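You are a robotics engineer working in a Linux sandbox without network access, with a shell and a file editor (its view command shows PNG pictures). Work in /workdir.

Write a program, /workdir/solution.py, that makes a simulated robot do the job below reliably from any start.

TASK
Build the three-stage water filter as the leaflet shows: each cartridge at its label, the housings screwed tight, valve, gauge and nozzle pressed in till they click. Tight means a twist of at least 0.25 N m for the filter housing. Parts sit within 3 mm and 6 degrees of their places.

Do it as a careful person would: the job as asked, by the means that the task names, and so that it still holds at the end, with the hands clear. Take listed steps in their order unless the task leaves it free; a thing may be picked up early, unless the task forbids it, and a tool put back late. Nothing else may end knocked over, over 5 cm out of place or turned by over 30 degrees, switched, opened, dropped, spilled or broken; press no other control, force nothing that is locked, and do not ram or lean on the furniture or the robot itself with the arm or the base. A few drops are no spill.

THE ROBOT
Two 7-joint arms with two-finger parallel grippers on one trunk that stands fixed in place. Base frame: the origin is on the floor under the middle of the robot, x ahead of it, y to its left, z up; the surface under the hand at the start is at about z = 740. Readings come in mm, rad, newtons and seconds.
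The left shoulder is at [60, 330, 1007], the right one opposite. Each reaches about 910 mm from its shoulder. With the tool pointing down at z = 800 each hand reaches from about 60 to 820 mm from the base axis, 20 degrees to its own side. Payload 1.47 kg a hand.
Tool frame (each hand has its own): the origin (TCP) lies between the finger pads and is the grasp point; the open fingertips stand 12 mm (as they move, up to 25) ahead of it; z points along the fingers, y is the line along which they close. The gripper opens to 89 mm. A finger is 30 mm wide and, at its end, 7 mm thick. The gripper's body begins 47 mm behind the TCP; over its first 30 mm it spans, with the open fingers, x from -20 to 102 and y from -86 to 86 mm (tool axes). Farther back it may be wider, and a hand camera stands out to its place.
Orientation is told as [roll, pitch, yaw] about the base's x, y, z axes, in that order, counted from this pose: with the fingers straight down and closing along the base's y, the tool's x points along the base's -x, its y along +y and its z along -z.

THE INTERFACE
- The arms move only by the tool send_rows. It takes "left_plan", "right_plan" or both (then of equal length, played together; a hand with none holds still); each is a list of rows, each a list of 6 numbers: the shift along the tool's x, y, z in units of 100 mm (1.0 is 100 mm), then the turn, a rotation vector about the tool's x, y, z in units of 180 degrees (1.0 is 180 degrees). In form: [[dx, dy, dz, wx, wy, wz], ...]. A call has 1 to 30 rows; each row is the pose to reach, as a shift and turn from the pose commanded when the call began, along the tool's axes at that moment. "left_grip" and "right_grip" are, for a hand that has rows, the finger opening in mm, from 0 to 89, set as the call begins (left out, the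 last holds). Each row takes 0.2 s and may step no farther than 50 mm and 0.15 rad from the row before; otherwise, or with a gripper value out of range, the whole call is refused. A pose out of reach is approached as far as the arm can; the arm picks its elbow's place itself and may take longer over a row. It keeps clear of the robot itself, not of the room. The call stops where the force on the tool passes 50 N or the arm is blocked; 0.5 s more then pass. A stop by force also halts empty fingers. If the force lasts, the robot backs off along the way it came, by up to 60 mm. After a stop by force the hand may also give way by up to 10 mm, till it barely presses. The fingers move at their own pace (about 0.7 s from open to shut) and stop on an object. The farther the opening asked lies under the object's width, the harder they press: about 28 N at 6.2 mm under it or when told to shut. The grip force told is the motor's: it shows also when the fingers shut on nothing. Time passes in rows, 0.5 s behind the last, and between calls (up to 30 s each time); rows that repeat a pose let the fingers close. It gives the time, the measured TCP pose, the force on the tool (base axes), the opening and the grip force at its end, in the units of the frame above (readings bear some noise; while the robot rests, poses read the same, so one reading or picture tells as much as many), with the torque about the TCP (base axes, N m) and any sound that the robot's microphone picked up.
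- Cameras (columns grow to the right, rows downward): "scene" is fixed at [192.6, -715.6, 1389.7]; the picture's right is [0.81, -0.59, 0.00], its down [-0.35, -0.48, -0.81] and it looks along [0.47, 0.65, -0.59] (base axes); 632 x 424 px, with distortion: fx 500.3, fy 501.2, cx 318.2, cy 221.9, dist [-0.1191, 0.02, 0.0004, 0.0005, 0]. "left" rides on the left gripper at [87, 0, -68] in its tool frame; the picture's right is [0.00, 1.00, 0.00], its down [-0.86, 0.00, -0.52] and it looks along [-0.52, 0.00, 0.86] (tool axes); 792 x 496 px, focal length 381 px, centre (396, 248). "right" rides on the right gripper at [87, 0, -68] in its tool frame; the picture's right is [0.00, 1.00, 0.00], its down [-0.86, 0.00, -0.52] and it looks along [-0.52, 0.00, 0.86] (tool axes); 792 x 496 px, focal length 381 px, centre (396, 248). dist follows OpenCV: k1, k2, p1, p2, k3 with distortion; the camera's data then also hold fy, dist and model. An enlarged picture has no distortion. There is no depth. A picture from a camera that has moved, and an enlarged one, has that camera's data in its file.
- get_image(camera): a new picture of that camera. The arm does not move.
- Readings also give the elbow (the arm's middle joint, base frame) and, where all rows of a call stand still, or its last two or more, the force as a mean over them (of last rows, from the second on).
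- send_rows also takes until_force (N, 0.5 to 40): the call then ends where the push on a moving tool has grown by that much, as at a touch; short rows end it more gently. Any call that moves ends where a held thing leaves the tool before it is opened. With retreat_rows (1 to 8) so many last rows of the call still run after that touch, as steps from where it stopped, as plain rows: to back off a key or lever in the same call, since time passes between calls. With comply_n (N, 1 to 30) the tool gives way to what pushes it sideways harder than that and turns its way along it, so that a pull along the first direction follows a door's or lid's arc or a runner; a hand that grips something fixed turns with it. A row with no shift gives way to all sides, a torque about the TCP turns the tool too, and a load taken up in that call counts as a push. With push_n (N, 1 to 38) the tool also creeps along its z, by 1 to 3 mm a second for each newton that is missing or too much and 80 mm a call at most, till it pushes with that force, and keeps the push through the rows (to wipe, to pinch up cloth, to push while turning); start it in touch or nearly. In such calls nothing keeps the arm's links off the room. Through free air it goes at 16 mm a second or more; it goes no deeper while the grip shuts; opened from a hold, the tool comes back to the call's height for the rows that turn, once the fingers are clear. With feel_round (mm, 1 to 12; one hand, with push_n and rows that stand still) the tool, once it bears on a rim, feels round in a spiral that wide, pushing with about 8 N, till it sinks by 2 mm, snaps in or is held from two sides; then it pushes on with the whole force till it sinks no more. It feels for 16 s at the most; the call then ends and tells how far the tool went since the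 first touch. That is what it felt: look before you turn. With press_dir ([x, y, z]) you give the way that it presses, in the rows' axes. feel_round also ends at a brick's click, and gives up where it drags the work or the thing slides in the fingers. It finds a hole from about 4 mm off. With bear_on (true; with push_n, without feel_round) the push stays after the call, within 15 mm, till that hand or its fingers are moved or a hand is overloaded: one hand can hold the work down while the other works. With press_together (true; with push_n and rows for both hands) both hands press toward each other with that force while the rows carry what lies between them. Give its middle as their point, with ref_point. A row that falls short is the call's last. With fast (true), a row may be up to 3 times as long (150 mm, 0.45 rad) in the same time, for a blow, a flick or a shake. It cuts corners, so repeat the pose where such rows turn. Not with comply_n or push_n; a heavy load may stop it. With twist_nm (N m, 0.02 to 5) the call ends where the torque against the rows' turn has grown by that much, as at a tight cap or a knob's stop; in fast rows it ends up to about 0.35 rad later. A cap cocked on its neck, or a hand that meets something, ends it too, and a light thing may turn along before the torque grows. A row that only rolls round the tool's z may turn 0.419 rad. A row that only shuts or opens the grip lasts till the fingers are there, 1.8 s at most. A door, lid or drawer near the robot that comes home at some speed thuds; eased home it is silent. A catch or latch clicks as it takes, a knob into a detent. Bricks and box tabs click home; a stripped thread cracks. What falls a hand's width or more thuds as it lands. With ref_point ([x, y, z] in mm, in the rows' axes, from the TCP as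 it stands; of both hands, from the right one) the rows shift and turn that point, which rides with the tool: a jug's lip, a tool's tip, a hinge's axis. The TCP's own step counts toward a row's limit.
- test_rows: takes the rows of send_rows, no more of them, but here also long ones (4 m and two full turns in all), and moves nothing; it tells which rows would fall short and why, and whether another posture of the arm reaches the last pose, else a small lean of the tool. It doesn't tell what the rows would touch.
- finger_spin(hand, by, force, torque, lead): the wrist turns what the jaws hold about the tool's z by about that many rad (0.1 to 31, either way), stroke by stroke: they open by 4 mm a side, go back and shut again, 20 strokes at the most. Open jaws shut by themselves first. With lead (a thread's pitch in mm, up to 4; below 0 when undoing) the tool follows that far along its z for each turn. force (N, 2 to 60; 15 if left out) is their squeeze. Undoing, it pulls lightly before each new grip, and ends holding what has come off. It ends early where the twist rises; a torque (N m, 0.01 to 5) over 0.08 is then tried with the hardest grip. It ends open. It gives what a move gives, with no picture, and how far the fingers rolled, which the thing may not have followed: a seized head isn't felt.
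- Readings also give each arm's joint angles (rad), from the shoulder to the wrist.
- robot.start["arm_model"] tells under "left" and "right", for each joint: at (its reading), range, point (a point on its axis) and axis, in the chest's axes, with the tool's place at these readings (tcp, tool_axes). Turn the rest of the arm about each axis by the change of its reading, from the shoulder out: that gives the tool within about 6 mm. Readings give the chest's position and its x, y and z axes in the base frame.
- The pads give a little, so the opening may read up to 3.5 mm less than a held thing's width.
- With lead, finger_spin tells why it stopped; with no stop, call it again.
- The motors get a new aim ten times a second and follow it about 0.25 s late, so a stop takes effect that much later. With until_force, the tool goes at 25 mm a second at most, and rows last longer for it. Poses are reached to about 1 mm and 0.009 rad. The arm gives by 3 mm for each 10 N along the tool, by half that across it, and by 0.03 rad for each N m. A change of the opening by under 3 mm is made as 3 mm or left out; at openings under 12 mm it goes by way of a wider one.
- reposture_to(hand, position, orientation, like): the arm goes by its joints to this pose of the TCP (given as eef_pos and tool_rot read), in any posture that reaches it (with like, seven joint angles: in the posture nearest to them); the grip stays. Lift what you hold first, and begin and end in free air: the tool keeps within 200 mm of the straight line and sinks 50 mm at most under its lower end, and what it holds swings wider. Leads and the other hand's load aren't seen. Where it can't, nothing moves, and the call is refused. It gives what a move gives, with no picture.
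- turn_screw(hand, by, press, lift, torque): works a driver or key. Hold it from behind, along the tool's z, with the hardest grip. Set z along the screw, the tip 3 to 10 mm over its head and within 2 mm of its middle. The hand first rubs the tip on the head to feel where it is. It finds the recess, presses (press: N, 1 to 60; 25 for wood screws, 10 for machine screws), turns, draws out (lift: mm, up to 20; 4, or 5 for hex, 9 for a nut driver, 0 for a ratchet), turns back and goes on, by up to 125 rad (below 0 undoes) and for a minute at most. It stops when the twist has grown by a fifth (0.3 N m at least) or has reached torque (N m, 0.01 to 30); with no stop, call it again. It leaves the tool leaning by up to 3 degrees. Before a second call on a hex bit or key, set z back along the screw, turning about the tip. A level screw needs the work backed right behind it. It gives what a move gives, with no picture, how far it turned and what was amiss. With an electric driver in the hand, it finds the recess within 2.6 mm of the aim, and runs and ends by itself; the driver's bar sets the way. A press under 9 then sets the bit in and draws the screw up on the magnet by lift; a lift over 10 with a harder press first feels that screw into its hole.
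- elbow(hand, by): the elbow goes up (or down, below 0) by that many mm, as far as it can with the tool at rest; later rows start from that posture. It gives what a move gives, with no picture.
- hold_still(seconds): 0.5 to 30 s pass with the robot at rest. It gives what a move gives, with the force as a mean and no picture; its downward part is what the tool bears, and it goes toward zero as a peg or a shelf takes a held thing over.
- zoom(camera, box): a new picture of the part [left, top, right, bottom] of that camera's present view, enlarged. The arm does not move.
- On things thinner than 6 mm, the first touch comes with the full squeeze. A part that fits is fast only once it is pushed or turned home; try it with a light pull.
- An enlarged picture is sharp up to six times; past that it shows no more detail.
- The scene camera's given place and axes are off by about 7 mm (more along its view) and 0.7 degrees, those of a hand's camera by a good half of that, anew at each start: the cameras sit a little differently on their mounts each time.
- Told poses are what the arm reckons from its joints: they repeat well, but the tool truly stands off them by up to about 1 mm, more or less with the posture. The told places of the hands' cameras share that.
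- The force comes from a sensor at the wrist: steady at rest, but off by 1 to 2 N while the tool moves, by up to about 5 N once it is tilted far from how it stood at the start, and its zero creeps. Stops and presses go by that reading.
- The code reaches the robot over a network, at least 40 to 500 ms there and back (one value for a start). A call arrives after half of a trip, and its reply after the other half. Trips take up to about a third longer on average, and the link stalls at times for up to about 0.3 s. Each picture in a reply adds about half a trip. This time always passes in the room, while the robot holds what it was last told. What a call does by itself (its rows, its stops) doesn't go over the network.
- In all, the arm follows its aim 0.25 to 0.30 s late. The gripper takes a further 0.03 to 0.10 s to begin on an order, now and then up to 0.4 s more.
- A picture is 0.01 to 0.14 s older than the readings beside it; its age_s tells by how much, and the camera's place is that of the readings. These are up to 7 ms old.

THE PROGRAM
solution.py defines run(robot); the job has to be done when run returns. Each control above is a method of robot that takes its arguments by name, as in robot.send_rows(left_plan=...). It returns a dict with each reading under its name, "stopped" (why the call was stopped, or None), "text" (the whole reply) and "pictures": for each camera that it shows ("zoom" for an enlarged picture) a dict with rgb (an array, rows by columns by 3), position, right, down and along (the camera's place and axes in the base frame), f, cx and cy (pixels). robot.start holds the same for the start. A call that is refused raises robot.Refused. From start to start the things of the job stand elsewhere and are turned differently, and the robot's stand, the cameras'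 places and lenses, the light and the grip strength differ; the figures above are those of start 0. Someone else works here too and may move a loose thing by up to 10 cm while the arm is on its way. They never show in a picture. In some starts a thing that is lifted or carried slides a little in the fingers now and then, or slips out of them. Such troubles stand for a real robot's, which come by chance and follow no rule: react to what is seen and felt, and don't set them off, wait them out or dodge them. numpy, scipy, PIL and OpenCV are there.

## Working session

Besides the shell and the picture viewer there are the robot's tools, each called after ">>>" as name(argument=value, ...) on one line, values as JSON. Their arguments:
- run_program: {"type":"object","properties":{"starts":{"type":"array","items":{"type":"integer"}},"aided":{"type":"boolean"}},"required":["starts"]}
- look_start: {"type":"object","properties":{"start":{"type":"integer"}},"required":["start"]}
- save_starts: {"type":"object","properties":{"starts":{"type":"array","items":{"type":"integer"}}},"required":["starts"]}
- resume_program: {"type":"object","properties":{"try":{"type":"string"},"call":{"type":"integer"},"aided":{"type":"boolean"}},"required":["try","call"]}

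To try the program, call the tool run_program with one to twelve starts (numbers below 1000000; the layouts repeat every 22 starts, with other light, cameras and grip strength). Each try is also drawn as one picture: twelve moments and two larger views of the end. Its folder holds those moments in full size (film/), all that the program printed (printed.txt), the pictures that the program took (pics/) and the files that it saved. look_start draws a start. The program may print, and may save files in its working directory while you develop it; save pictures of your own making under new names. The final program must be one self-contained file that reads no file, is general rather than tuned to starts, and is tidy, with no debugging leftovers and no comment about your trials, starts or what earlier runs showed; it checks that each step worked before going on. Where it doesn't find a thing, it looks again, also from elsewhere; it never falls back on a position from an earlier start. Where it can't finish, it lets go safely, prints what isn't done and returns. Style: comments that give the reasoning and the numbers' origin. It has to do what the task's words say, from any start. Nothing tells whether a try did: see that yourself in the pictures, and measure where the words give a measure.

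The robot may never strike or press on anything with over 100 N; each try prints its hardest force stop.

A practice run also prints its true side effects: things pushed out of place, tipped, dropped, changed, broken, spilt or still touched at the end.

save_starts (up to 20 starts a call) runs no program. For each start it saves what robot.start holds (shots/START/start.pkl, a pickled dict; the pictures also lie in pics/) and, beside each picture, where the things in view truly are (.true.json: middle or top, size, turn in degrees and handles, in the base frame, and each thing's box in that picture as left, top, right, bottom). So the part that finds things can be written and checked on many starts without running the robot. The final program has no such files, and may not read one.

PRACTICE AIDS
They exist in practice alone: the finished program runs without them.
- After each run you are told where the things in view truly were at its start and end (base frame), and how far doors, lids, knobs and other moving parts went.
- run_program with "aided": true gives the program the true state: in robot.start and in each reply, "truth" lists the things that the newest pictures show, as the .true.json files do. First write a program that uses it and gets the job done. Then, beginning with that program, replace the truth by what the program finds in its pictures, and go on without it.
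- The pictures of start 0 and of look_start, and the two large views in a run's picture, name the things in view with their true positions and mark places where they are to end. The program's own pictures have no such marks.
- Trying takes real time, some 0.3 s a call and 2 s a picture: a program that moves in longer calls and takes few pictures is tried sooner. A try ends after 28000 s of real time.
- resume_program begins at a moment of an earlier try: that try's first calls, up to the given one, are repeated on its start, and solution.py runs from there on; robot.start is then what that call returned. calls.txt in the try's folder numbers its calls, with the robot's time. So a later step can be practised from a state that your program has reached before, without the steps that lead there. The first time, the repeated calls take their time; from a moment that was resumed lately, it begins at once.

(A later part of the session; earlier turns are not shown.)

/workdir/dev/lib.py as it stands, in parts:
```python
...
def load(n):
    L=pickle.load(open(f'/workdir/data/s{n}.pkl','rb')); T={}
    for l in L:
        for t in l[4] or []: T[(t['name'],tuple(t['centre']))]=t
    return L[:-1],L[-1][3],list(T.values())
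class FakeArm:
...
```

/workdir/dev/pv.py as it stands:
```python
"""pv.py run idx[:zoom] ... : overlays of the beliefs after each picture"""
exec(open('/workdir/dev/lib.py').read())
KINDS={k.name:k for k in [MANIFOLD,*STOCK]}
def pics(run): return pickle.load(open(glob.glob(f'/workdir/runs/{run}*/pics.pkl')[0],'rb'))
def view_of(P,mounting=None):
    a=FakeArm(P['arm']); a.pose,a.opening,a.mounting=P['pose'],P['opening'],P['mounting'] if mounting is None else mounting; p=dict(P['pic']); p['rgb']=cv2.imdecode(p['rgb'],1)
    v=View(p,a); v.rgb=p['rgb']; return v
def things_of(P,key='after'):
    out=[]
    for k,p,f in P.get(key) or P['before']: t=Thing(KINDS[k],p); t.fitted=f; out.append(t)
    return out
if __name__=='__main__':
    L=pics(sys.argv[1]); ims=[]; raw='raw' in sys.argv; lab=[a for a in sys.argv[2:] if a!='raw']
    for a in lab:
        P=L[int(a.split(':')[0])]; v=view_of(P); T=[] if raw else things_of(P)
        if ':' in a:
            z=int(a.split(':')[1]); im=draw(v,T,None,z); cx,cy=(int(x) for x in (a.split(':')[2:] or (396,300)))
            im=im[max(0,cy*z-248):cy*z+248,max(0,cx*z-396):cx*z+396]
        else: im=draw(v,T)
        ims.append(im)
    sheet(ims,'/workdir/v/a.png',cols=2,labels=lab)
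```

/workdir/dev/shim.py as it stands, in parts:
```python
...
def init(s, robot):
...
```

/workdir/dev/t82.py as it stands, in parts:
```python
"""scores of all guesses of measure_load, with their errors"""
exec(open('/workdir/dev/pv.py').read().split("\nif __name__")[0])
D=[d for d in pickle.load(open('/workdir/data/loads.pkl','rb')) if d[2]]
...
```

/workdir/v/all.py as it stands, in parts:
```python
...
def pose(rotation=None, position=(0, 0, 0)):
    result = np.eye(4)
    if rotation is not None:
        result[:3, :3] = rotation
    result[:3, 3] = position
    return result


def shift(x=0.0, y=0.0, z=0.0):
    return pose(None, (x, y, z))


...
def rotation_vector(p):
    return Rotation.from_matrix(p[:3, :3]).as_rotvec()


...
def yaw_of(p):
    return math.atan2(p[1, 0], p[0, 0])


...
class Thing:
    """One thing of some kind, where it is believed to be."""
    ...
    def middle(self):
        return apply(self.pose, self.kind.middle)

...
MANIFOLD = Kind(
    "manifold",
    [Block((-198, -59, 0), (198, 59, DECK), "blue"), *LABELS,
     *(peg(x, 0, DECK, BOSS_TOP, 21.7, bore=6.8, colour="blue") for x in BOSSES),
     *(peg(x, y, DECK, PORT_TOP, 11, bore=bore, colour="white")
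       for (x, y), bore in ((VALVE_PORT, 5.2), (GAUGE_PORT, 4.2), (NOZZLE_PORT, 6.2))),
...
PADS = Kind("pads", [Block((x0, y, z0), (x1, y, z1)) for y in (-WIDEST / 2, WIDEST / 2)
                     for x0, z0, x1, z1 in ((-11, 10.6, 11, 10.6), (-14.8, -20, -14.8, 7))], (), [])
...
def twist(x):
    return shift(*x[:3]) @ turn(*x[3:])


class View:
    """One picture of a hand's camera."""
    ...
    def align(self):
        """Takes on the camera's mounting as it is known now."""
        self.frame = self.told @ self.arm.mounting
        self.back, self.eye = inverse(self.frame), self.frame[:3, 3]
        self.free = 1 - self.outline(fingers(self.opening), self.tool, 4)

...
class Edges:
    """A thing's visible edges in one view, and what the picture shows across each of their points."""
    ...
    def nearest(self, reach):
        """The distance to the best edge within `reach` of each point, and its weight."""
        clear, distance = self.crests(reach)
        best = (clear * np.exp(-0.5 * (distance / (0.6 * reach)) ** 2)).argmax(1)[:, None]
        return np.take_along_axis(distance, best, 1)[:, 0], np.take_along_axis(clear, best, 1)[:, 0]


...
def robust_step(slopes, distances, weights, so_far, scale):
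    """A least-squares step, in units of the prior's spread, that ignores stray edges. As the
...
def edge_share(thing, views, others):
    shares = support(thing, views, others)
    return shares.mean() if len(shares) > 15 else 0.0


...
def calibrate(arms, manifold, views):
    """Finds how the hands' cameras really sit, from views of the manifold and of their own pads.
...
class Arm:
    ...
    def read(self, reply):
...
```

```bash
cd /workdir; cat > dev/t90.py <<'E'
"""replay calibrate on a run's first 16 pictures"""
exec(open('/workdir/dev/pv.py').read().split("\nif __name__")[0])
def setup(run):
    L=pics(run); arms={h:FakeArm(h) for h in('left','right')}; V=[]
    n=next(i for i,P in enumerate(L) if not np.allclose(P['mounting'],np.eye(4)))
    for P in L[:n]:
        a=arms[P['arm']]; a.pose,a.opening=P['pose'],P['opening']; p=dict(P['pic']); p['rgb']=cv2.imdecode(p['rgb'],1)
        v=View(p,a); v.rgb=p['rgb']; V.append(v)
    M=things_of(L[n-1],'before')[0]
    return L,arms,V,M
def report(arms,M,V):
    s=f'M {M.pose[:2,3].round(1)} {math.degrees(yaw_of(M.pose)):.2f}'
    for h,a in arms.items():
        vs=[v for v in V if v.arm is a]
        pads=np.mean([edge_share(Thing(PADS,v.tool),[v],()) for v in vs])
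        s+=f' | {h[0]} {a.mounting[:3,3].round(1)} {np.degrees(rotation_vector(a.mounting)).round(2)} man {edge_share(M,vs[-4:],()):.2f} far {edge_share(M,vs[:-4],()):.2f} pads {pads:.2f}'
    return s
if __name__=='__main__':
  for run in sys.argv[1:]:
    L,arms,V,M=setup(run)
    calibrate(list(arms.values()),M,V); print(run,len(V),report(arms,M,V),flush=True)
E
python3 dev/t90.py 069_start4013 069_start4005 069_start4008 069_start4009 069_start4017 069_start4018 064_start3003 064_start3005
```

```text
069_start4013 16 M [638.9 -30.3] -90.00 | l [-0.4  3.4  1.8] [0.26 0.06 0.09] man 0.71 far 0.73 pads 0.72 | r [ 3.9  2.3 -3.7] [ 0.21 -0.19  0.39] man 0.41 far 0.69 pads 0.73
069_start4005 16 M [639.9  69.9] -90.03 | l [ 3.4  6.9 -4.7] [ 0.15  0.05 -0.15] man 0.78 far 0.78 pads 0.83 | r [ 1.6 -2.9  3.6] [ 0.32 -0.43 -0.02] man 0.73 far 0.71 pads 0.45
069_start4008 16 M [640.3 -29.9] -90.00 | l [-0.2 -3.9  1.3] [ 0.01 -0.11 -0.17] man 0.78 far 0.79 pads 0.67 | r [-0.4  2.6 -1.4] [ 0.05 -0.09 -0.68] man 0.79 far 0.74 pads 0.74
069_start4009 16 M [640.5 -29.9] -89.94 | l [3.4 0.5 1.1] [ 0.15 -0.18 -0.33] man 0.79 far 0.77 pads 0.72 | r [-0.5  1.4  4.5] [ 0.13 -0.12  0.67] man 0.76 far 0.70 pads 0.66
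069_start4017 16 M [640.8  69.3] -90.00 | l [-0.4  4.   4.4] [-0.07 -0.32  0.38] man 0.75 far 0.76 pads 0.76 | r [ 2.6  3.2 -4.7] [ 0.34 -0.42  0.01] man 0.68 far 0.72 pads 0.57
069_start4018 16 M [640.7  19.9] -89.91 | l [2.9 1.5 1.2] [-0.03 -0.07  0.01] man 0.72 far 0.72 pads 0.58 | r [-4.   2.3  6.9] [-0.03 -0.03  0.21] man 0.55 far 0.63 pads 0.51
064_start3003 16 M [639.8 -80.6] -90.03 | l [1.7 0.7 0.9] [ 0.32 -0.02 -0.06] man 0.72 far 0.70 pads 0.81 | r [ -1.4  -2.8 -12.1] [-0.31 -0.16  0.22] man 0.75 far 0.74 pads 0.77
064_start3005 16 M [641.1  70. ] -89.96 | l [ -1.5   1.4 -14.6] [-0.3   0.29  0.  ] man 0.75 far 0.72 pads 0.85 | r [0.3 2.5 2.3] [0.65 0.15 0.13] man 0.65 far 0.70 pads 0.50
```

```bash
cd /workdir; python3 dev/pv.py 069_start4013 8 9 10 11 16 20
```

```text
(no output)
```

View /workdir/v/a.png

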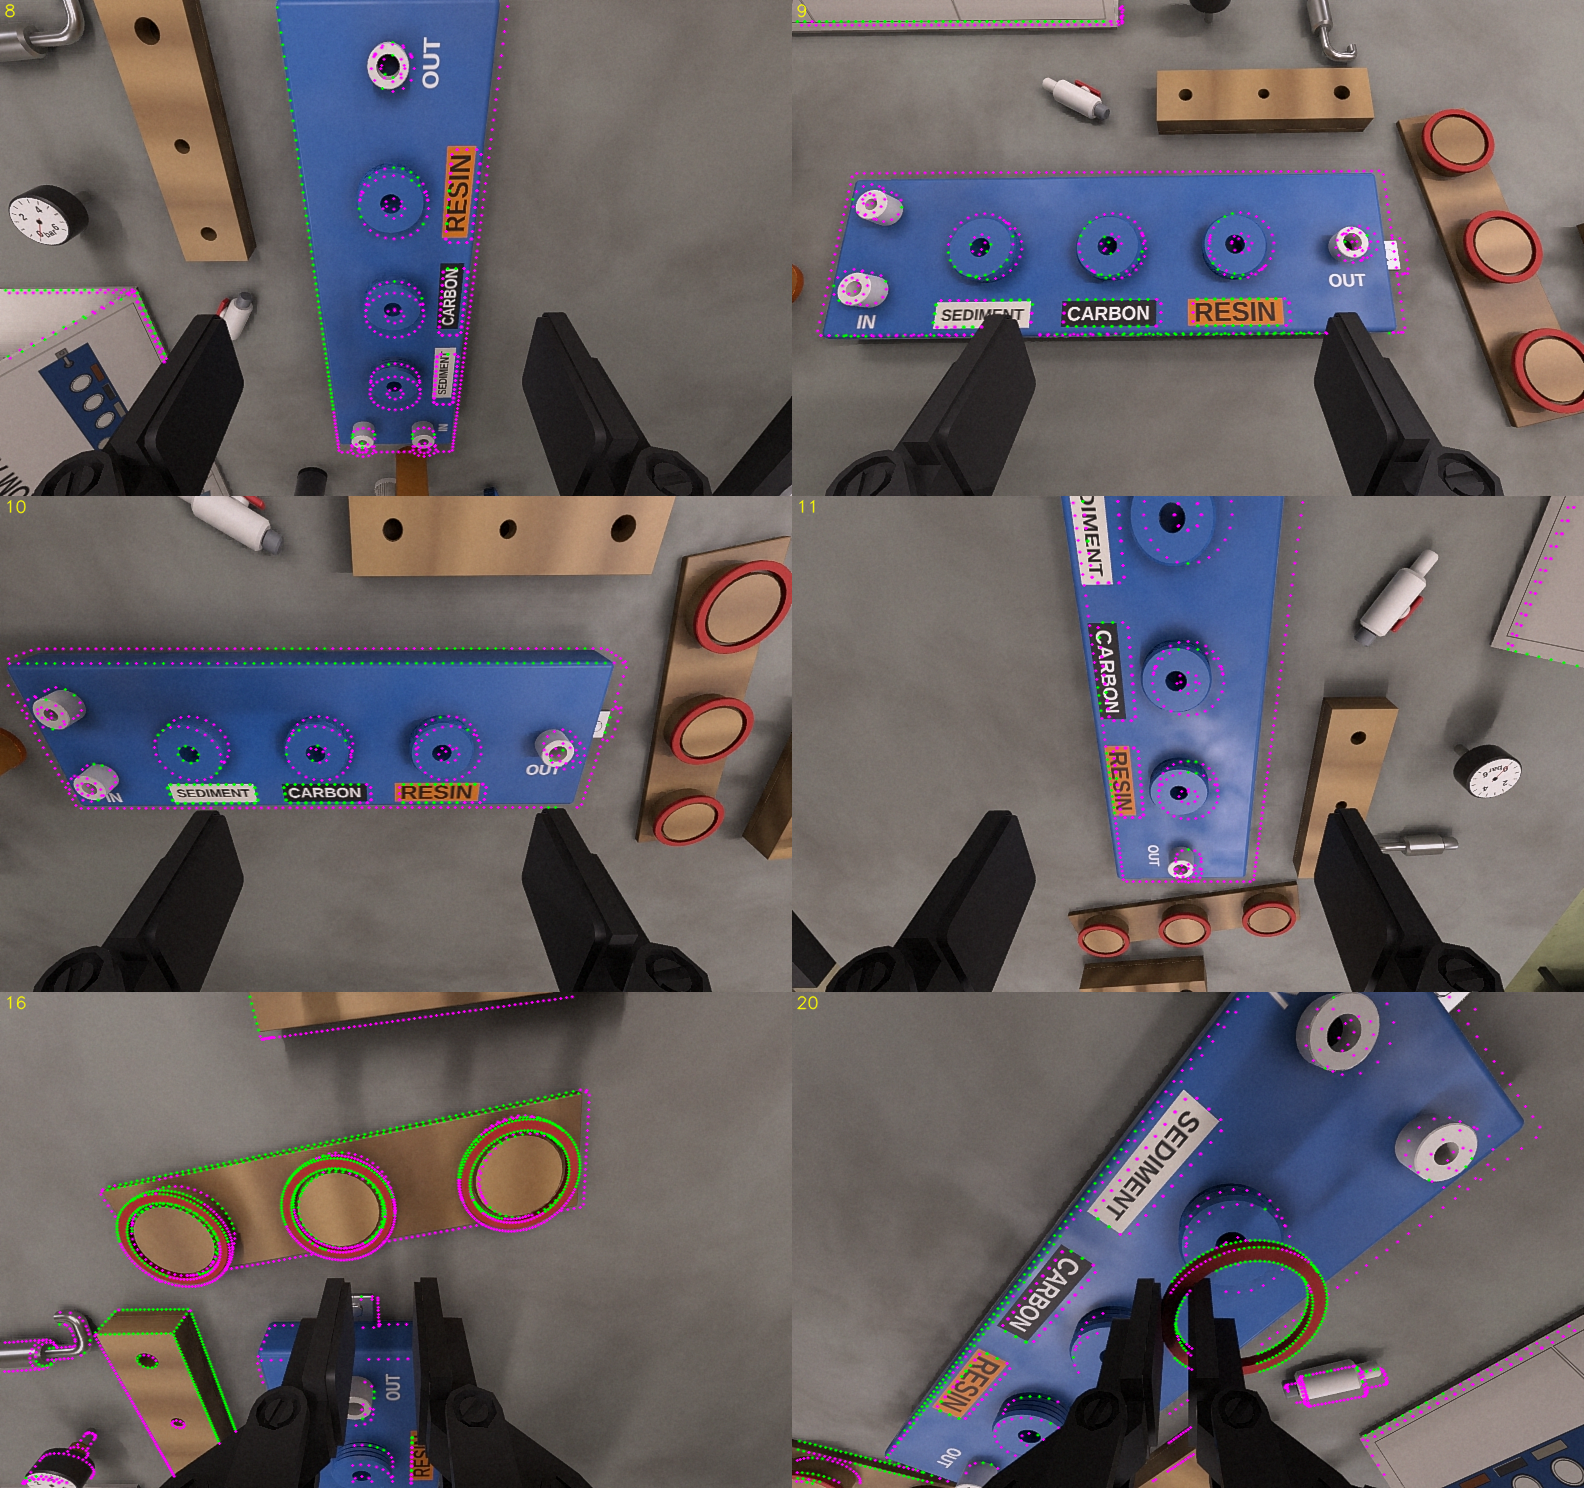

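```bash
cd /workdir; cat > dev/t91.py <<'E'
exec(open('/workdir/dev/t90.py').read().split("\nif __name__")[0])
def cal(arms, manifold, views, init, focal=0, stages=(16, 12, 8, 6, 10, 6, 4, 3, 2, 2), padstage=3, zd=4):
    doubt = np.array([(4, 4, zd, 0.007, 0.007, 0.007)] * len(arms) + [(10, 10, 0, 0, 0, 0.03)]
                     + [(0.7, 0.7, 0.7, 0.002, 0.002, 0.002)] * len(views))
    twists, frame = np.zeros(doubt.shape), manifold.pose
    twists[:len(arms)]=init
    for arm, error in zip(arms, twists): arm.mounting = twist(error)
    for view in views: view.align()
    for stage, reach in enumerate(stages):
        found = []
        for i, view in enumerate(views, len(arms) + 1):
            for thing in [Thing(MANIFOLD, manifold.pose @ twist(twists[i]))] + [Thing(PADS, view.tool)] * (stage > padstage):
                edges = Edges(thing, view, ())
                slopes = np.zeros((len(edges.points), *doubt.shape))
                slopes[:, arms.index(view.arm)] = -edges.slopes(view.frame)
                if thing.kind is MANIFOLD:
                    slopes[:, i] = slopes[:, len(arms)] = edges.slopes(thing.pose)
                found.append(((slopes * doubt).reshape(-1, doubt.size), *edges.nearest(reach)))
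        so_far = (twists / np.maximum(doubt, 1e-9)).ravel()
        twists += robust_step(*map(np.concatenate, zip(*found)), so_far, reach / 3).reshape(-1, 6) * doubt
        manifold.pose = frame @ twist(twists[len(arms)])
        for arm, error in zip(arms, twists): arm.mounting = twist(error)
        for view in views: view.align()
        if os.environ.get('V'): print('   ',reach,twists[1].round(3))
    return twists
if __name__=='__main__':
  for run in sys.argv[1:]:
    L,arms,V,M=setup(run); M0=M.pose
    for z in (0,-8,-16,8):
        M.pose=M0; init=np.zeros((2,6)); init[1,2]=z
        t=cal(list(arms.values()),M,V,init); print(run,z,report(arms,M,V),'view jitter',np.abs(t[3:,:3]).max().round(1),flush=True)
    M.pose=M0; t=cal(list(arms.values()),M,V,np.zeros((2,6)),padstage=99); print(run,'nopads',report(arms,M,V),'view jitter',np.abs(t[3:,:3]).max().round(1),flush=True)
    print(L[8]['pic']['f'],L[8]['pic']['cx'],L[8]['pic']['cy'],L[0]['pic']['f'], L[8]['pic'].keys())
E
python3 dev/t91.py 069_start4013 069_start4018
```

```text
069_start4013 0 M [638.9 -30.3] -90.00 | l [-0.4  3.4  1.8] [0.26 0.06 0.09] man 0.71 far 0.73 pads 0.72 | r [ 3.9  2.3 -3.7] [ 0.21 -0.19  0.39] man 0.41 far 0.69 pads 0.73 view jitter 3.1
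069_start4013 -8 M [638.9 -30.3] -90.00 | l [-0.4  3.4  1.8] [0.26 0.06 0.09] man 0.71 far 0.73 pads 0.72 | r [ 3.9  2.3 -3.7] [ 0.21 -0.19  0.39] man 0.41 far 0.69 pads 0.73 view jitter 3.1
069_start4013 -16 M [638.9 -30.3] -90.00 | l [-0.4  3.4  1.8] [0.26 0.06 0.09] man 0.71 far 0.73 pads 0.72 | r [ 3.9  2.3 -3.7] [ 0.21 -0.19  0.39] man 0.41 far 0.69 pads 0.73 view jitter 3.1
069_start4013 8 M [638.9 -30.3] -90.00 | l [-0.4  3.4  1.8] [0.26 0.06 0.09] man 0.71 far 0.73 pads 0.72 | r [ 3.9  2.3 -3.7] [ 0.21 -0.19  0.39] man 0.41 far 0.69 pads 0.73 view jitter 3.1
069_start4013 nopads M [638.7 -30.9] -90.04 | l [0.5 4.2 1.4] [0.35 0.   0.11] man 0.75 far 0.74 pads 0.35 | r [ 5.1  3.9 -6.3] [ 0.35 -0.15  0.48] man 0.66 far 0.73 pads 0.21 view jitter 1.2
381.2 396.0 248.0 381.2 dict_keys(['position', 'right', 'down', 'along', 'f', 'cx', 'cy', 'age_s', 'rgb'])
069_start4018 0 M [640.7  19.9] -89.91 | l [2.9 1.5 1.2] [-0.03 -0.07  0.01] man 0.72 far 0.72 pads 0.58 | r [-4.   2.3  6.9] [-0.03 -0.03  0.21] man 0.55 far 0.63 pads 0.51 view jitter 1.7
069_start4018 -8 M [640.7  19.9] -89.91 | l [2.9 1.5 1.2] [-0.03 -0.07  0.01] man 0.72 far 0.72 pads 0.58 | r [-4.   2.3  6.9] [-0.03 -0.03  0.21] man 0.55 far 0.63 pads 0.51 view jitter 1.7
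069_start4018 -16 M [640.7  19.9] -89.91 | l [2.9 1.5 1.2] [-0.03 -0.07  0.01] man 0.72 far 0.72 pads 0.58 | r [-4.   2.3  6.9] [-0.03 -0.03  0.21] man 0.55 far 0.63 pads 0.51 view jitter 1.7
069_start4018 8 M [640.7  19.9] -89.91 | l [2.9 1.5 1.2] [-0.03 -0.07  0.01] man 0.72 far 0.72 pads 0.58 | r [-4.   2.3  6.9] [-0.03 -0.03  0.21] man 0.55 far 0.63 pads 0.51 view jitter 1.7
069_start4018 nopads M [640.7  19.6] -89.93 | l [2.9 1.8 1.6] [ 0.01 -0.03  0.04] man 0.73 far 0.72 pads 0.56 | r [-2.8  1.4  7.5] [-0.13 -0.15  0.19] man 0.61 far 0.64 pads 0.23 view jitter 1.4
381.2 396.0 248.0 381.2 dict_keys(['position', 'right', 'down', 'along', 'f', 'cx', 'cy', 'age_s', 'rgb'])
```

>>> save_starts(starts=[4013,4018,4005])

```text
shots/4013: start.pkl, pics/000_scene.true.json, pics/000_right.true.json, pics/000_left.true.json
shots/4018: start.pkl, pics/000_scene.true.json, pics/000_right.true.json, pics/000_left.true.json
shots/4005: start.pkl, pics/000_scene.true.json, pics/000_right.true.json, pics/000_left.true.json
```

```bash
cd /workdir; sed -n 1,80p dev/ba.py
```

```text
import sys,pickle; sys.path.insert(0,'/workdir/dev'); sys.path.insert(0,'/workdir/src')
from p1_geom import *
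from sheet import sheet
class V:
    def __init__(s,pic,hand='left'):
        s.hand=hand
        u,_,v=np.linalg.svd(np.column_stack([pic['right'],pic['down'],pic['along']]))
        s.told=pose(u@v,pic['position']); s.f=pic['f']; s.c=np.array([pic['cx'],pic['cy']]); s.rgb=pic['rgb']
        im=pic['rgb'].astype(np.float32); y=im.mean(2,keepdims=True)
        s.im=cv2.GaussianBlur(y+1.5*(im-y),(0,0),0.8)
def proj(v,T,P,fs=1.0):
    L=apply(inverse(T),P); return L[:,:2]/L[:,2:]*v.f*fs+v.c-0.5
def measure(v,uv,n,reach):
    o=np.arange(-reach-1,reach+2,dtype=np.float32); t=np.c_[-n[:,1],n[:,0]]
    S=0
    for k in(-1.5,0,1.5):
        m=(uv[:,None]+o[None,:,None]*n[:,None]+k*t[:,None]).astype(np.float32)
        S=S+cv2.remap(v.im,m[...,0],m[...,1],cv2.INTER_LINEAR,borderMode=cv2.BORDER_REPLICATE)/3
    g=np.linalg.norm(S[:,2:]-S[:,:-2],axis=2)/2; o=o[1:-1]
    pk=np.zeros_like(g,bool); pk[:,1:-1]=(g[:,1:-1]>=g[:,2:])&(g[:,1:-1]>g[:,:-2])
    sc=np.where(pk,np.minimum(g,25)*np.exp(-0.5*(o/(0.6*reach))**2),0); i=np.clip(sc.argmax(1),1,len(o)-2); r=np.arange(len(g))
    a,b,c=g[r,i-1],g[r,i],g[r,i+1]
    d=o[i]+np.clip(0.5*(a-c)/np.minimum(a-2*b+c,-1e-6),-.5,.5)
    return d,np.where(sc.max(1)>0,b,0)
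def twist(x): return shift(*x[:3])@turn(*(np.array(x[3:6])/100))
def ba(views,par,free,model,reaches=(12,8,5,3,3,2),step=3,occl=None,sig={},verbose=True):
    """model(par)-> list of (solids,pose); camera errors par['left0..5']"""
    par=dict(par); par0=dict(par)
    def cam(v,p): return v.told@twist([p.get(v.hand+str(i),0) for i in range(6)])
    for reach in reaches:
        rows=[];res=[];W=[];vid=[]
        for vi,v in enumerate(views):
            T=cam(v,par); things=model(par)
            for ti,(sol,P) in enumerate(things):
              for si,so in enumerate(sol):
                eye=apply(inverse(P),T[:3,3]); pts,tan=so.edges(eye,step)
                W3=apply(P,pts); ok=apply(inverse(T),W3)[:,2]>20
                for s2,P2 in things: ok&=~hidden_by(s2,apply(inverse(P2),W3),apply(inverse(P2),T[:3,3]))
                uv=proj(v,T,W3,par.get(v.hand+'f',1)); h,w=v.rgb.shape[:2]
                ok&=(uv[:,0]>4)&(uv[:,0]<w-5)&(uv[:,1]>4)&(uv[:,1]<h-5)
                if v.f<400: ok&=~((uv[:,1]>320)&(abs(uv[:,0]-396)>130))
                if ok.sum()==0: continue
                uv=uv[ok]; t=unit(proj(v,T,W3[ok]+0.1*tan[ok]@P[:3,:3].T,par.get(v.hand+'f',1))-uv); n=np.c_[t[:,1],-t[:,0]]
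                sc=max(1,v.f/381/1.5)
                d,g=measure(v,uv,n,int(reach*sc)+1)
                J=np.zeros((len(uv),len(free)))
                for j,k in enumerate(free):
                    p2=dict(par); e=1e-3 if k.endswith('f') and k[:-1] in('left','right') else 0.01; p2[k]=par.get(k,0)+e
                    if k.startswith(('left','right')):
                        if not k.startswith(v.hand): continue
                        J[:,j]=((proj(v,cam(v,p2),W3[ok],p2.get(v.hand+'f',1))-uv)*n).sum(1)/e; continue
                    key=(k,reach,id(par))
                    if key not in CACHE: CACHE[key]=model(p2)
                    sol2,P2=CACHE[key][ti]; pts2,_=sol2[si].edges(apply(inverse(P2),T[:3,3]),step)
                    if len(pts2)!=len(pts): continue
                    J[:,j]=((proj(v,T,apply(P2,pts2[ok]),par.get(v.hand+'f',1))-uv)*n).sum(1)/e
                rows.append(J/sc);res.append(d/sc);W.append(np.clip((g-2.5)/6,0,1));vid.append(np.full(len(d),vi))
        CACHE.clear()
        J=np.vstack(rows);r=np.concatenate(res);W=np.concatenate(W);vid=np.concatenate(vid)
        x=np.zeros(len(free)); pr=np.array([1/sig.get(k,30)**2 for k in free]); dx=np.array([par.get(k,0)-par0.get(k,0) for k in free])
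        for it in range(6):
            e=r-J@x; w=W/(1+(e/(reach*0.25))**2)
            x=np.linalg.solve(J.T@(J*w[:,None])+np.diag(pr),J.T@(w*r)-pr*dx)
        for k,xx in zip(free,x): par[k]=par.get(k,0)+xx
    e=r-J@x
    if verbose:
        print({k:round(float(par[k]),4 if k.endswith('f') else 2) for k in free}); print('med|e| per view',[round(float(np.median(abs(e[(vid==i)&(W>.5)]))),2) for i in range(len(views)) if ((vid==i)&(W>.5)).any()])
    return par
CACHE={}
def draw(v,par,things,step=1.5):
    T=v.told@twist([par.get(v.hand+str(i),0) for i in range(6)]); im=np.ascontiguousarray(v.rgb[...,::-1]).copy()
    for sol,P in things:
        pts,_=visible_edges(sol,apply(inverse(P),T[:3,3]),step); W3=apply(P,pts); W3=W3[apply(inverse(T),W3)[:,2]>10]
        for u in proj(v,T,W3,par.get(v.hand+'f',1)):
            if abs(u).max()<3000: cv2.circle(im,(int(u[0]*16),int(u[1]*16)),12,(0,255,0),-1,cv2.LINE_AA,4)
    return im
```

```bash
cd /workdir; for s in 4013 4018 4005; do echo $s; python3 - <<E
import json
T=json.load(open('/workdir/shots/$s/pics/000_scene.true.json'))
T=T if isinstance(T,list) else T.get('things',T)
for t in T:
    if t['name'] in ('manifold','filter manifold','seal holder','tube block') or 'manif' in t['name']: print({k:v for k,v in t.items() if k!='box'})
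for c in ('left','right'): print(open('/workdir/shots/$s/pics/000_'+c+'.json').read().replace('\n','').replace('  ',''))
E
done
```

```text
4013
{'name': 'tube block', 'centre': [593.0, -433.0, 755.0], 'size': [48.0, 148.0, 30.0], 'yaw': -84.0, 'tilt': 0, 'foot_top_z': [740.0, 770.0]}
{"position": [298.5, 69.3, 1163.8], "right": [0.0012, 1.0, -0.0009], "down": [0.8564, -0.0006, 0.5165], "along": [0.5165, -0.0014, -0.8564], "f": 381.2, "cx": 396.0, "cy": 248.0, "age_s": 0.052}
{"position": [333.6, -295.6, 1091.5], "right": [-0.0016, 1.0, -0.0089], "down": [0.8571, 0.006, 0.5151], "along": [0.5151, -0.0069, -0.8571], "f": 381.2, "cx": 396.0, "cy": 248.0, "age_s": 0.046}
4018
{'name': 'seal holder', 'centre': [628.0, -254.0, 750.0], 'size': [60.0, 250.0, 21.0], 'yaw': -90.0, 'tilt': 0, 'foot_top_z': [740.0, 761.0]}
{"position": [336.8, 186.7, 1099.5], "right": [0.0002, 1.0, -0.0002], "down": [0.8562, -0.0001, 0.5167], "along": [0.5167, -0.0004, -0.8562], "f": 381.2, "cx": 396.0, "cy": 248.0, "age_s": 0.035}
{"position": [312.0, -237.1, 1120.2], "right": [-0.0038, 1.0, -0.0008], "down": [0.8532, 0.0036, 0.5216], "along": [0.5216, 0.0013, -0.8532], "f": 381.2, "cx": 396.0, "cy": 248.0, "age_s": 0.053}
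4005
{"position": [351.6, 144.7, 1099.3], "right": [0.0029, 1.0, -0.0004], "down": [0.8551, -0.0023, 0.5185], "along": [0.5185, -0.0019, -0.8551], "f": 381.2, "cx": 396.0, "cy": 248.0, "age_s": 0.026}
{"position": [261.3, -607.3, 1101.0], "right": [0.0013, 1.0, -0.0009], "down": [0.8542, -0.0007, 0.5201], "along": [0.5201, -0.0015, -0.8542], "f": 381.2, "cx": 396.0, "cy": 248.0, "age_s": 0.027}
```

```bash
cd /workdir; python3 - <<E
import json
for s in (4013,4018):
  seen={}
  for c in ('scene','left','right'):
    T=json.load(open(f'/workdir/shots/{s}/pics/000_{c}.true.json'))
    T=T if isinstance(T,list) else T.get('things',T)
    for t in T: seen[(t['name'],tuple(t['centre']))]=t
  print(s)
  for k,t in seen.items(): print('  ',k,t['yaw'],t['tilt'])
E
python3 - <<'E'
exec(open('/workdir/dev/pv.py').read().split("\nif __name__")[0])
L=pics('069_start4013')
for t in things_of(L[16],'before'): print(t.kind.name,t.middle.round(1),round(math.degrees(yaw_of(t.pose))))
E
```

```text
4013
   ('seal ring', (553.0, -338.0, 760.0)) -79.0 0
   ('core tube', (543.0, -438.0, 790.0)) -84.0 0
   ('sediment cartridge', (649.0, 309.0, 776.0)) 40.0 0
   ('seal ring', (642.0, -321.0, 760.0)) -79.0 0
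   ('core tube', (593.0, -433.0, 790.0)) -84.0 0
   ('carbon cartridge', (747.0, 282.0, 776.0)) -45.0 0
   ('seal ring', (730.0, -304.0, 760.0)) -79.0 0
   ('core tube', (642.0, -428.0, 790.0)) -84.0 0
   ('resin cartridge', (622.0, 238.0, 776.0)) -111.0 0
   ('filter housing', (551.0, 338.0, 767.0)) -31.0 90
   ('filter housing', (701.0, 400.0, 767.0)) 57.0 90
   ('filter housing', (794.0, 458.0, 767.0)) 37.0 90
   ('inlet valve', (785.0, 9.0, 748.0)) -30.0 90
   ('pressure gauge', (871.0, -108.0, 762.0)) -159.0 0
   ('outlet nozzle', (858.0, -220.0, 747.0)) -86.0 90
   ('tube block', (593.0, -433.0, 755.0)) -84.0 0
4018
   ('seal ring', (538.0, -254.0, 760.0)) -90.0 0
   ('core tube', (632.0, -356.0, 790.0)) -103.0 0
   ('sediment cartridge', (726.0, 295.0, 776.0)) 58.0 0
   ('seal ring', (628.0, -254.0, 760.0)) -90.0 0
   ('core tube', (680.0, -367.0, 790.0)) -103.0 0
   ('carbon cartridge', (718.0, 229.0, 776.0)) 14.0 0
   ('seal ring', (718.0, -255.0, 760.0)) -90.0 0
   ('core tube', (729.0, -379.0, 790.0)) -103.0 0
   ('resin cartridge', (505.0, 157.0, 776.0)) 58.0 0
   ('filter housing', (372.0, 428.0, 767.0)) 121.0 90
   ('filter housing', (636.0, 464.0, 767.0)) 161.0 90
   ('filter housing', (768.0, 417.0, 767.0)) 131.0 90
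   ('inlet valve', (766.0, 78.0, 748.0)) -82.0 90
   ('pressure gauge', (729.0, -121.0, 762.0)) -20.0 0
   ('outlet nozzle', (904.0, -99.0, 747.0)) 91.0 90
   ('seal holder', (628.0, -254.0, 750.0)) -90.0 0
manifold [638.9 -30.3 763. ] -90
leaflet [954.7 187.8 871.5] -90
seal holder [ 640.7 -319.4  750.5] 11
fitting block [ 773.3 -150.1  751. ] 90
tube block [ 591.6 -431.8  755. ] 6
seal ring [ 552.4 -337.   760. ] 0
seal ring [ 640.5 -319.9  760. ] 0
seal ring [ 728.5 -302.8  760. ] 0
sediment cartridge [648.5 308.3 776. ] 0
carbon cartridge [746.7 281.8 776. ] 0
resin cartridge [620.8 237.9 776. ] 0
filter housing [793.1 457.5 767. ] 89
filter housing [700.2 399.  767. ] 109
filter housing [550.  336.8 767. ] 20
inlet valve [784.    7.7 748.4] -33
pressure gauge [ 869.2 -108.   762.1] 0
outlet nozzle [ 857.  -222.5  747.4] -85
core tube [ 641.1 -426.2  790. ] 6
core tube [ 591.4 -431.5  790. ] 6
core tube [ 541.8 -436.9  790. ] 6
```

```bash
cd /workdir; cat > dev/t92.py <<'E'
exec(open('/workdir/dev/t90.py').read().split("\nif __name__")[0])
def cal(arms, manifold, views, lens=(0,0,0), padd=(0,0,0), stages=(16, 12, 8, 6, 10, 6, 4, 3, 2, 2), padstage=3, jit=1.0):
    n=len(arms)
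    doubt = np.array([(4, 4, 6, 0.007, 0.007, 0.007)] * n + [(10, 10, 0, 0, 0, 0.03)]
                     + [np.array((0.7, 0.7, 0.7, 0.002, 0.002, 0.002))*jit] * len(views) + [(*lens,*padd)]*n, float)
    twists, frame = np.zeros(doubt.shape), manifold.pose
    for v in views: v.f0,v.c0=getattr(v,'f0',v.focal),getattr(v,'c0',v.centre); v.focal,v.centre=v.f0,v.c0
    for arm, error in zip(arms, twists): arm.mounting = twist(error)
    for view in views: view.align()
    for stage, reach in enumerate(stages):
        found = []
        for i, view in enumerate(views, n + 1):
            a=arms.index(view.arm); ex=len(doubt)-n+a
            for thing in [Thing(MANIFOLD, manifold.pose @ twist(twists[i]))] + [Thing(PADS, view.tool@shift(*twists[ex,3:]))] * (stage > padstage):
                edges = Edges(thing, view, ())
                slopes = np.zeros((len(edges.points), *doubt.shape))
                slopes[:, a] = -edges.slopes(view.frame)
                slopes[:, ex, 0] = ((edges.pixels-view.centre)*edges.normals).sum(1)
                slopes[:, ex, 1:3] = edges.normals
                if thing.kind is MANIFOLD:
                    slopes[:, i] = slopes[:, n] = edges.slopes(thing.pose)
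                else: slopes[:, ex, 3:] = edges.slopes(thing.pose)[:, :3]
                found.append(((slopes * doubt).reshape(-1, doubt.size), *edges.nearest(reach)))
        so_far = (twists / np.maximum(doubt, 1e-9)).ravel()
        twists += robust_step(*map(np.concatenate, zip(*found)), so_far, reach / 3).reshape(-1, 6) * doubt
        manifold.pose = frame @ twist(twists[n])
        for arm, error in zip(arms, twists): arm.mounting = twist(error)
        for view in views:
            e=twists[len(doubt)-n+arms.index(view.arm)]; view.focal=view.f0*(1+e[0]); view.centre=view.c0+e[1:3]; view.align()
    return twists
if __name__=='__main__':
  for run in sys.argv[1:]:
    L,arms,V,M=setup(run); M0=M.pose
    for name,kw in (('plain',{}),('f',dict(lens=(.03,0,0))),('f+c',dict(lens=(.03,10,10))),('pad',dict(padd=(3,3,3))),('f+pad',dict(lens=(.03,0,0),padd=(3,3,3)))):
        M.pose=M0
        t=cal(list(arms.values()),M,V,**kw); print(run,name,report(arms,M,V),'jit',np.abs(t[3:-2,:3]).max().round(1),'\n      extra',t[-2].round(3),t[-1].round(3),flush=True)
        if name=='plain' and os.environ.get('V'): print(np.c_[t[3:-2,:3],np.degrees(t[3:-2,3:])])
E
V=1 python3 dev/t92.py 069_start4013; python3 dev/t92.py 069_start4018 069_start4005
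```

```text
069_start4013 plain M [638.9 -30.3] -90.00 | l [-0.4  3.4  1.8] [0.26 0.06 0.09] man 0.71 far 0.73 pads 0.72 | r [ 3.9  2.3 -3.7] [ 0.21 -0.19  0.39] man 0.41 far 0.69 pads 0.73 jit 3.1 
      extra [0. 0. 0. 0. 0. 0.] [0. 0. 0. 0. 0. 0.]
[[ 0.15 -0.09  0.02 -0.01  0.    0.01]
 [ 0.23 -0.2   0.17  0.    0.01  0.01]
 [ 0.15  0.71  0.3  -0.02 -0.03 -0.03]
 [ 0.07  0.38 -0.12 -0.05 -0.02  0.03]
 [-0.49 -0.52  0.14 -0.   -0.01 -0.04]
 [-0.26 -0.22  0.26 -0.01 -0.01  0.  ]
 [-0.19  0.12 -1.06 -0.01 -0.06  0.05]
 [-0.24 -0.56 -1.11 -0.04 -0.07  0.01]
 [ 1.14  0.95 -3.08 -0.02 -0.12  0.  ]
 [-0.46  0.19 -2.17 -0.06 -0.1   0.08]
 [-0.44 -0.23 -2.49 -0.03 -0.09 -0.03]
 [ 0.4  -1.91 -1.21  0.01  0.06 -0.04]
 [-0.06  1.09 -0.67 -0.02 -0.03 -0.03]
 [-0.17  0.34 -0.6  -0.08  0.02  0.02]
 [-0.26  0.21 -0.04 -0.02  0.03 -0.04]
 [ 0.43 -0.24 -0.17 -0.01 -0.   -0.01]]
069_start4013 f M [639.  -30.5] -89.96 | l [-0.4  3.4  1.8] [0.25 0.07 0.07] man 0.71 far 0.73 pads 0.71 | r [ 3.4  2.2 -2.1] [0.23 0.01 0.37] man 0.53 far 0.71 pads 0.73 jit 2.0 
      extra [-0.  0.  0.  0.  0.  0.] [-0.01  0.    0.    0.    0.    0.  ]
069_start4013 f+c M [638.9 -30.7] -89.94 | l [-0.6  3.2  1.8] [ 0.35 -0.    0.06] man 0.72 far 0.73 pads 0.71 | r [ 3.2  2.1 -2.4] [ 0.33 -0.19  0.38] man 0.58 far 0.70 pads 0.73 jit 2.0 
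      extra [-0.   -0.93 -1.01  0.    0.    0.  ] [-0.01 -2.12 -0.98  0.    0.    0.  ]
069_start4013 pad M [638.7 -30.9] -89.99 | l [0.4 4.3 1.4] [0.34 0.01 0.08] man 0.73 far 0.74 pads 0.38 | r [ 5.3  3.8 -6.2] [ 0.36 -0.18  0.39] man 0.66 far 0.72 pads 0.22 jit 1.3 
      extra [ 0.    0.    0.   -0.48  0.69 -0.69] [ 0.    0.    0.    0.23  1.48 -2.85]
069_start4013 f+pad M [638.7 -30.9] -89.99 | l [0.3 4.2 1.1] [0.33 0.02 0.08] man 0.73 far 0.74 pads 0.39 | r [ 5.3  3.8 -5.6] [ 0.37 -0.17  0.39] man 0.65 far 0.72 pads 0.22 jit 1.3 
      extra [ 0.    0.    0.   -0.39  0.66 -0.83] [-0.    0.    0.    0.04  1.44 -2.57]
069_start4018 plain M [640.7  19.9] -89.91 | l [2.9 1.5 1.2] [-0.03 -0.07  0.01] man 0.72 far 0.72 pads 0.58 | r [-4.   2.3  6.9] [-0.03 -0.03  0.21] man 0.55 far 0.63 pads 0.51 jit 1.7 
      extra [0. 0. 0. 0. 0. 0.] [0. 0. 0. 0. 0. 0.]
069_start4018 f M [640.7  19.9] -89.91 | l [2.8 1.5 1. ] [-0.03 -0.05  0.01] man 0.73 far 0.72 pads 0.58 | r [-4.   2.3  6.8] [-0.03 -0.04  0.21] man 0.55 far 0.64 pads 0.51 jit 1.8 
      extra [0. 0. 0. 0. 0. 0.] [0. 0. 0. 0. 0. 0.]
069_start4018 f+c M [640.7  19.8] -89.90 | l [2.8 1.5 1. ] [-0.03 -0.04  0.  ] man 0.72 far 0.72 pads 0.58 | r [-4.1  2.4  6.8] [-0.09 -0.11  0.2 ] man 0.57 far 0.63 pads 0.51 jit 1.8 
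      extra [ 0.    0.03 -0.04  0.    0.    0.  ] [ 0.   -0.82  0.59  0.    0.    0.  ]
069_start4018 pad M [640.7  19.6] -89.92 | l [3.1 1.8 1.5] [ 0.01 -0.07  0.01] man 0.72 far 0.72 pads 0.49 | r [-2.9  1.5  7.4] [-0.12 -0.13  0.2 ] man 0.62 far 0.64 pads 0.25 jit 1.4 
      extra [ 0.    0.    0.   -0.35  0.31  0.21] [0.   0.   0.   0.34 0.91 0.8 ]
069_start4018 f+pad M [640.7  19.6] -89.92 | l [3.2 1.8 2. ] [ 0.01 -0.08  0.01] man 0.72 far 0.72 pads 0.46 | r [-3.1  1.5  8.3] [-0.11 -0.1   0.2 ] man 0.62 far 0.63 pads 0.27 jit 1.4 
      extra [-0.    0.    0.   -0.54  0.35  0.5 ] [-0.    0.    0.    0.04  0.83  1.28]
069_start4005 plain M [639.9  69.9] -90.03 | l [ 3.4  6.9 -4.7] [ 0.15  0.05 -0.15] man 0.78 far 0.78 pads 0.83 | r [ 1.6 -2.9  3.6] [ 0.32 -0.43 -0.02] man 0.73 far 0.71 pads 0.45 jit 1.0 
      extra [0. 0. 0. 0. 0. 0.] [0. 0. 0. 0. 0. 0.]
069_start4005 f M [639.9  69.8] -90.04 | l [ 3.5  6.9 -4.5] [ 0.15  0.03 -0.14] man 0.78 far 0.78 pads 0.83 | r [ 1.6 -3.2  4.9] [ 0.28 -0.36  0.01] man 0.73 far 0.72 pads 0.45 jit 0.9 
      extra [-0.  0.  0.  0.  0.  0.] [-0.01  0.    0.    0.    0.    0.  ]
069_start4005 f+c M [639.8  69.9] -90.06 | l [ 3.5  6.8 -4.5] [ 0.18  0.05 -0.14] man 0.77 far 0.78 pads 0.83 | r [ 1.7 -3.3  4.9] [ 0.43 -0.27  0.02] man 0.75 far 0.71 pads 0.45 jit 0.7 
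      extra [-0.    0.34 -0.32  0.    0.    0.  ] [-0.01  1.03 -1.28  0.    0.    0.  ]
069_start4005 pad M [639.8  69.9] -90.04 | l [ 3.   7.  -4.8] [ 0.15  0.07 -0.15] man 0.77 far 0.78 pads 0.64 | r [ 1.3 -2.6  2.8] [ 0.36 -0.36 -0.01] man 0.73 far 0.71 pads 0.37 jit 0.9 
      extra [ 0.    0.    0.    0.01 -0.38 -0.18] [ 0.    0.    0.    0.3  -0.26 -1.61]
069_start4005 f+pad M [639.8  69.9] -90.04 | l [ 3.1  7.  -4. ] [ 0.16  0.05 -0.14] man 0.77 far 0.78 pads 0.70 | r [ 1.3 -2.6  2.8] [ 0.36 -0.36 -0.  ] man 0.73 far 0.71 pads 0.37 jit 0.9 
      extra [-0.    0.    0.   -0.27 -0.32  0.25] [ 0.    0.    0.    0.3  -0.27 -1.6 ]
```

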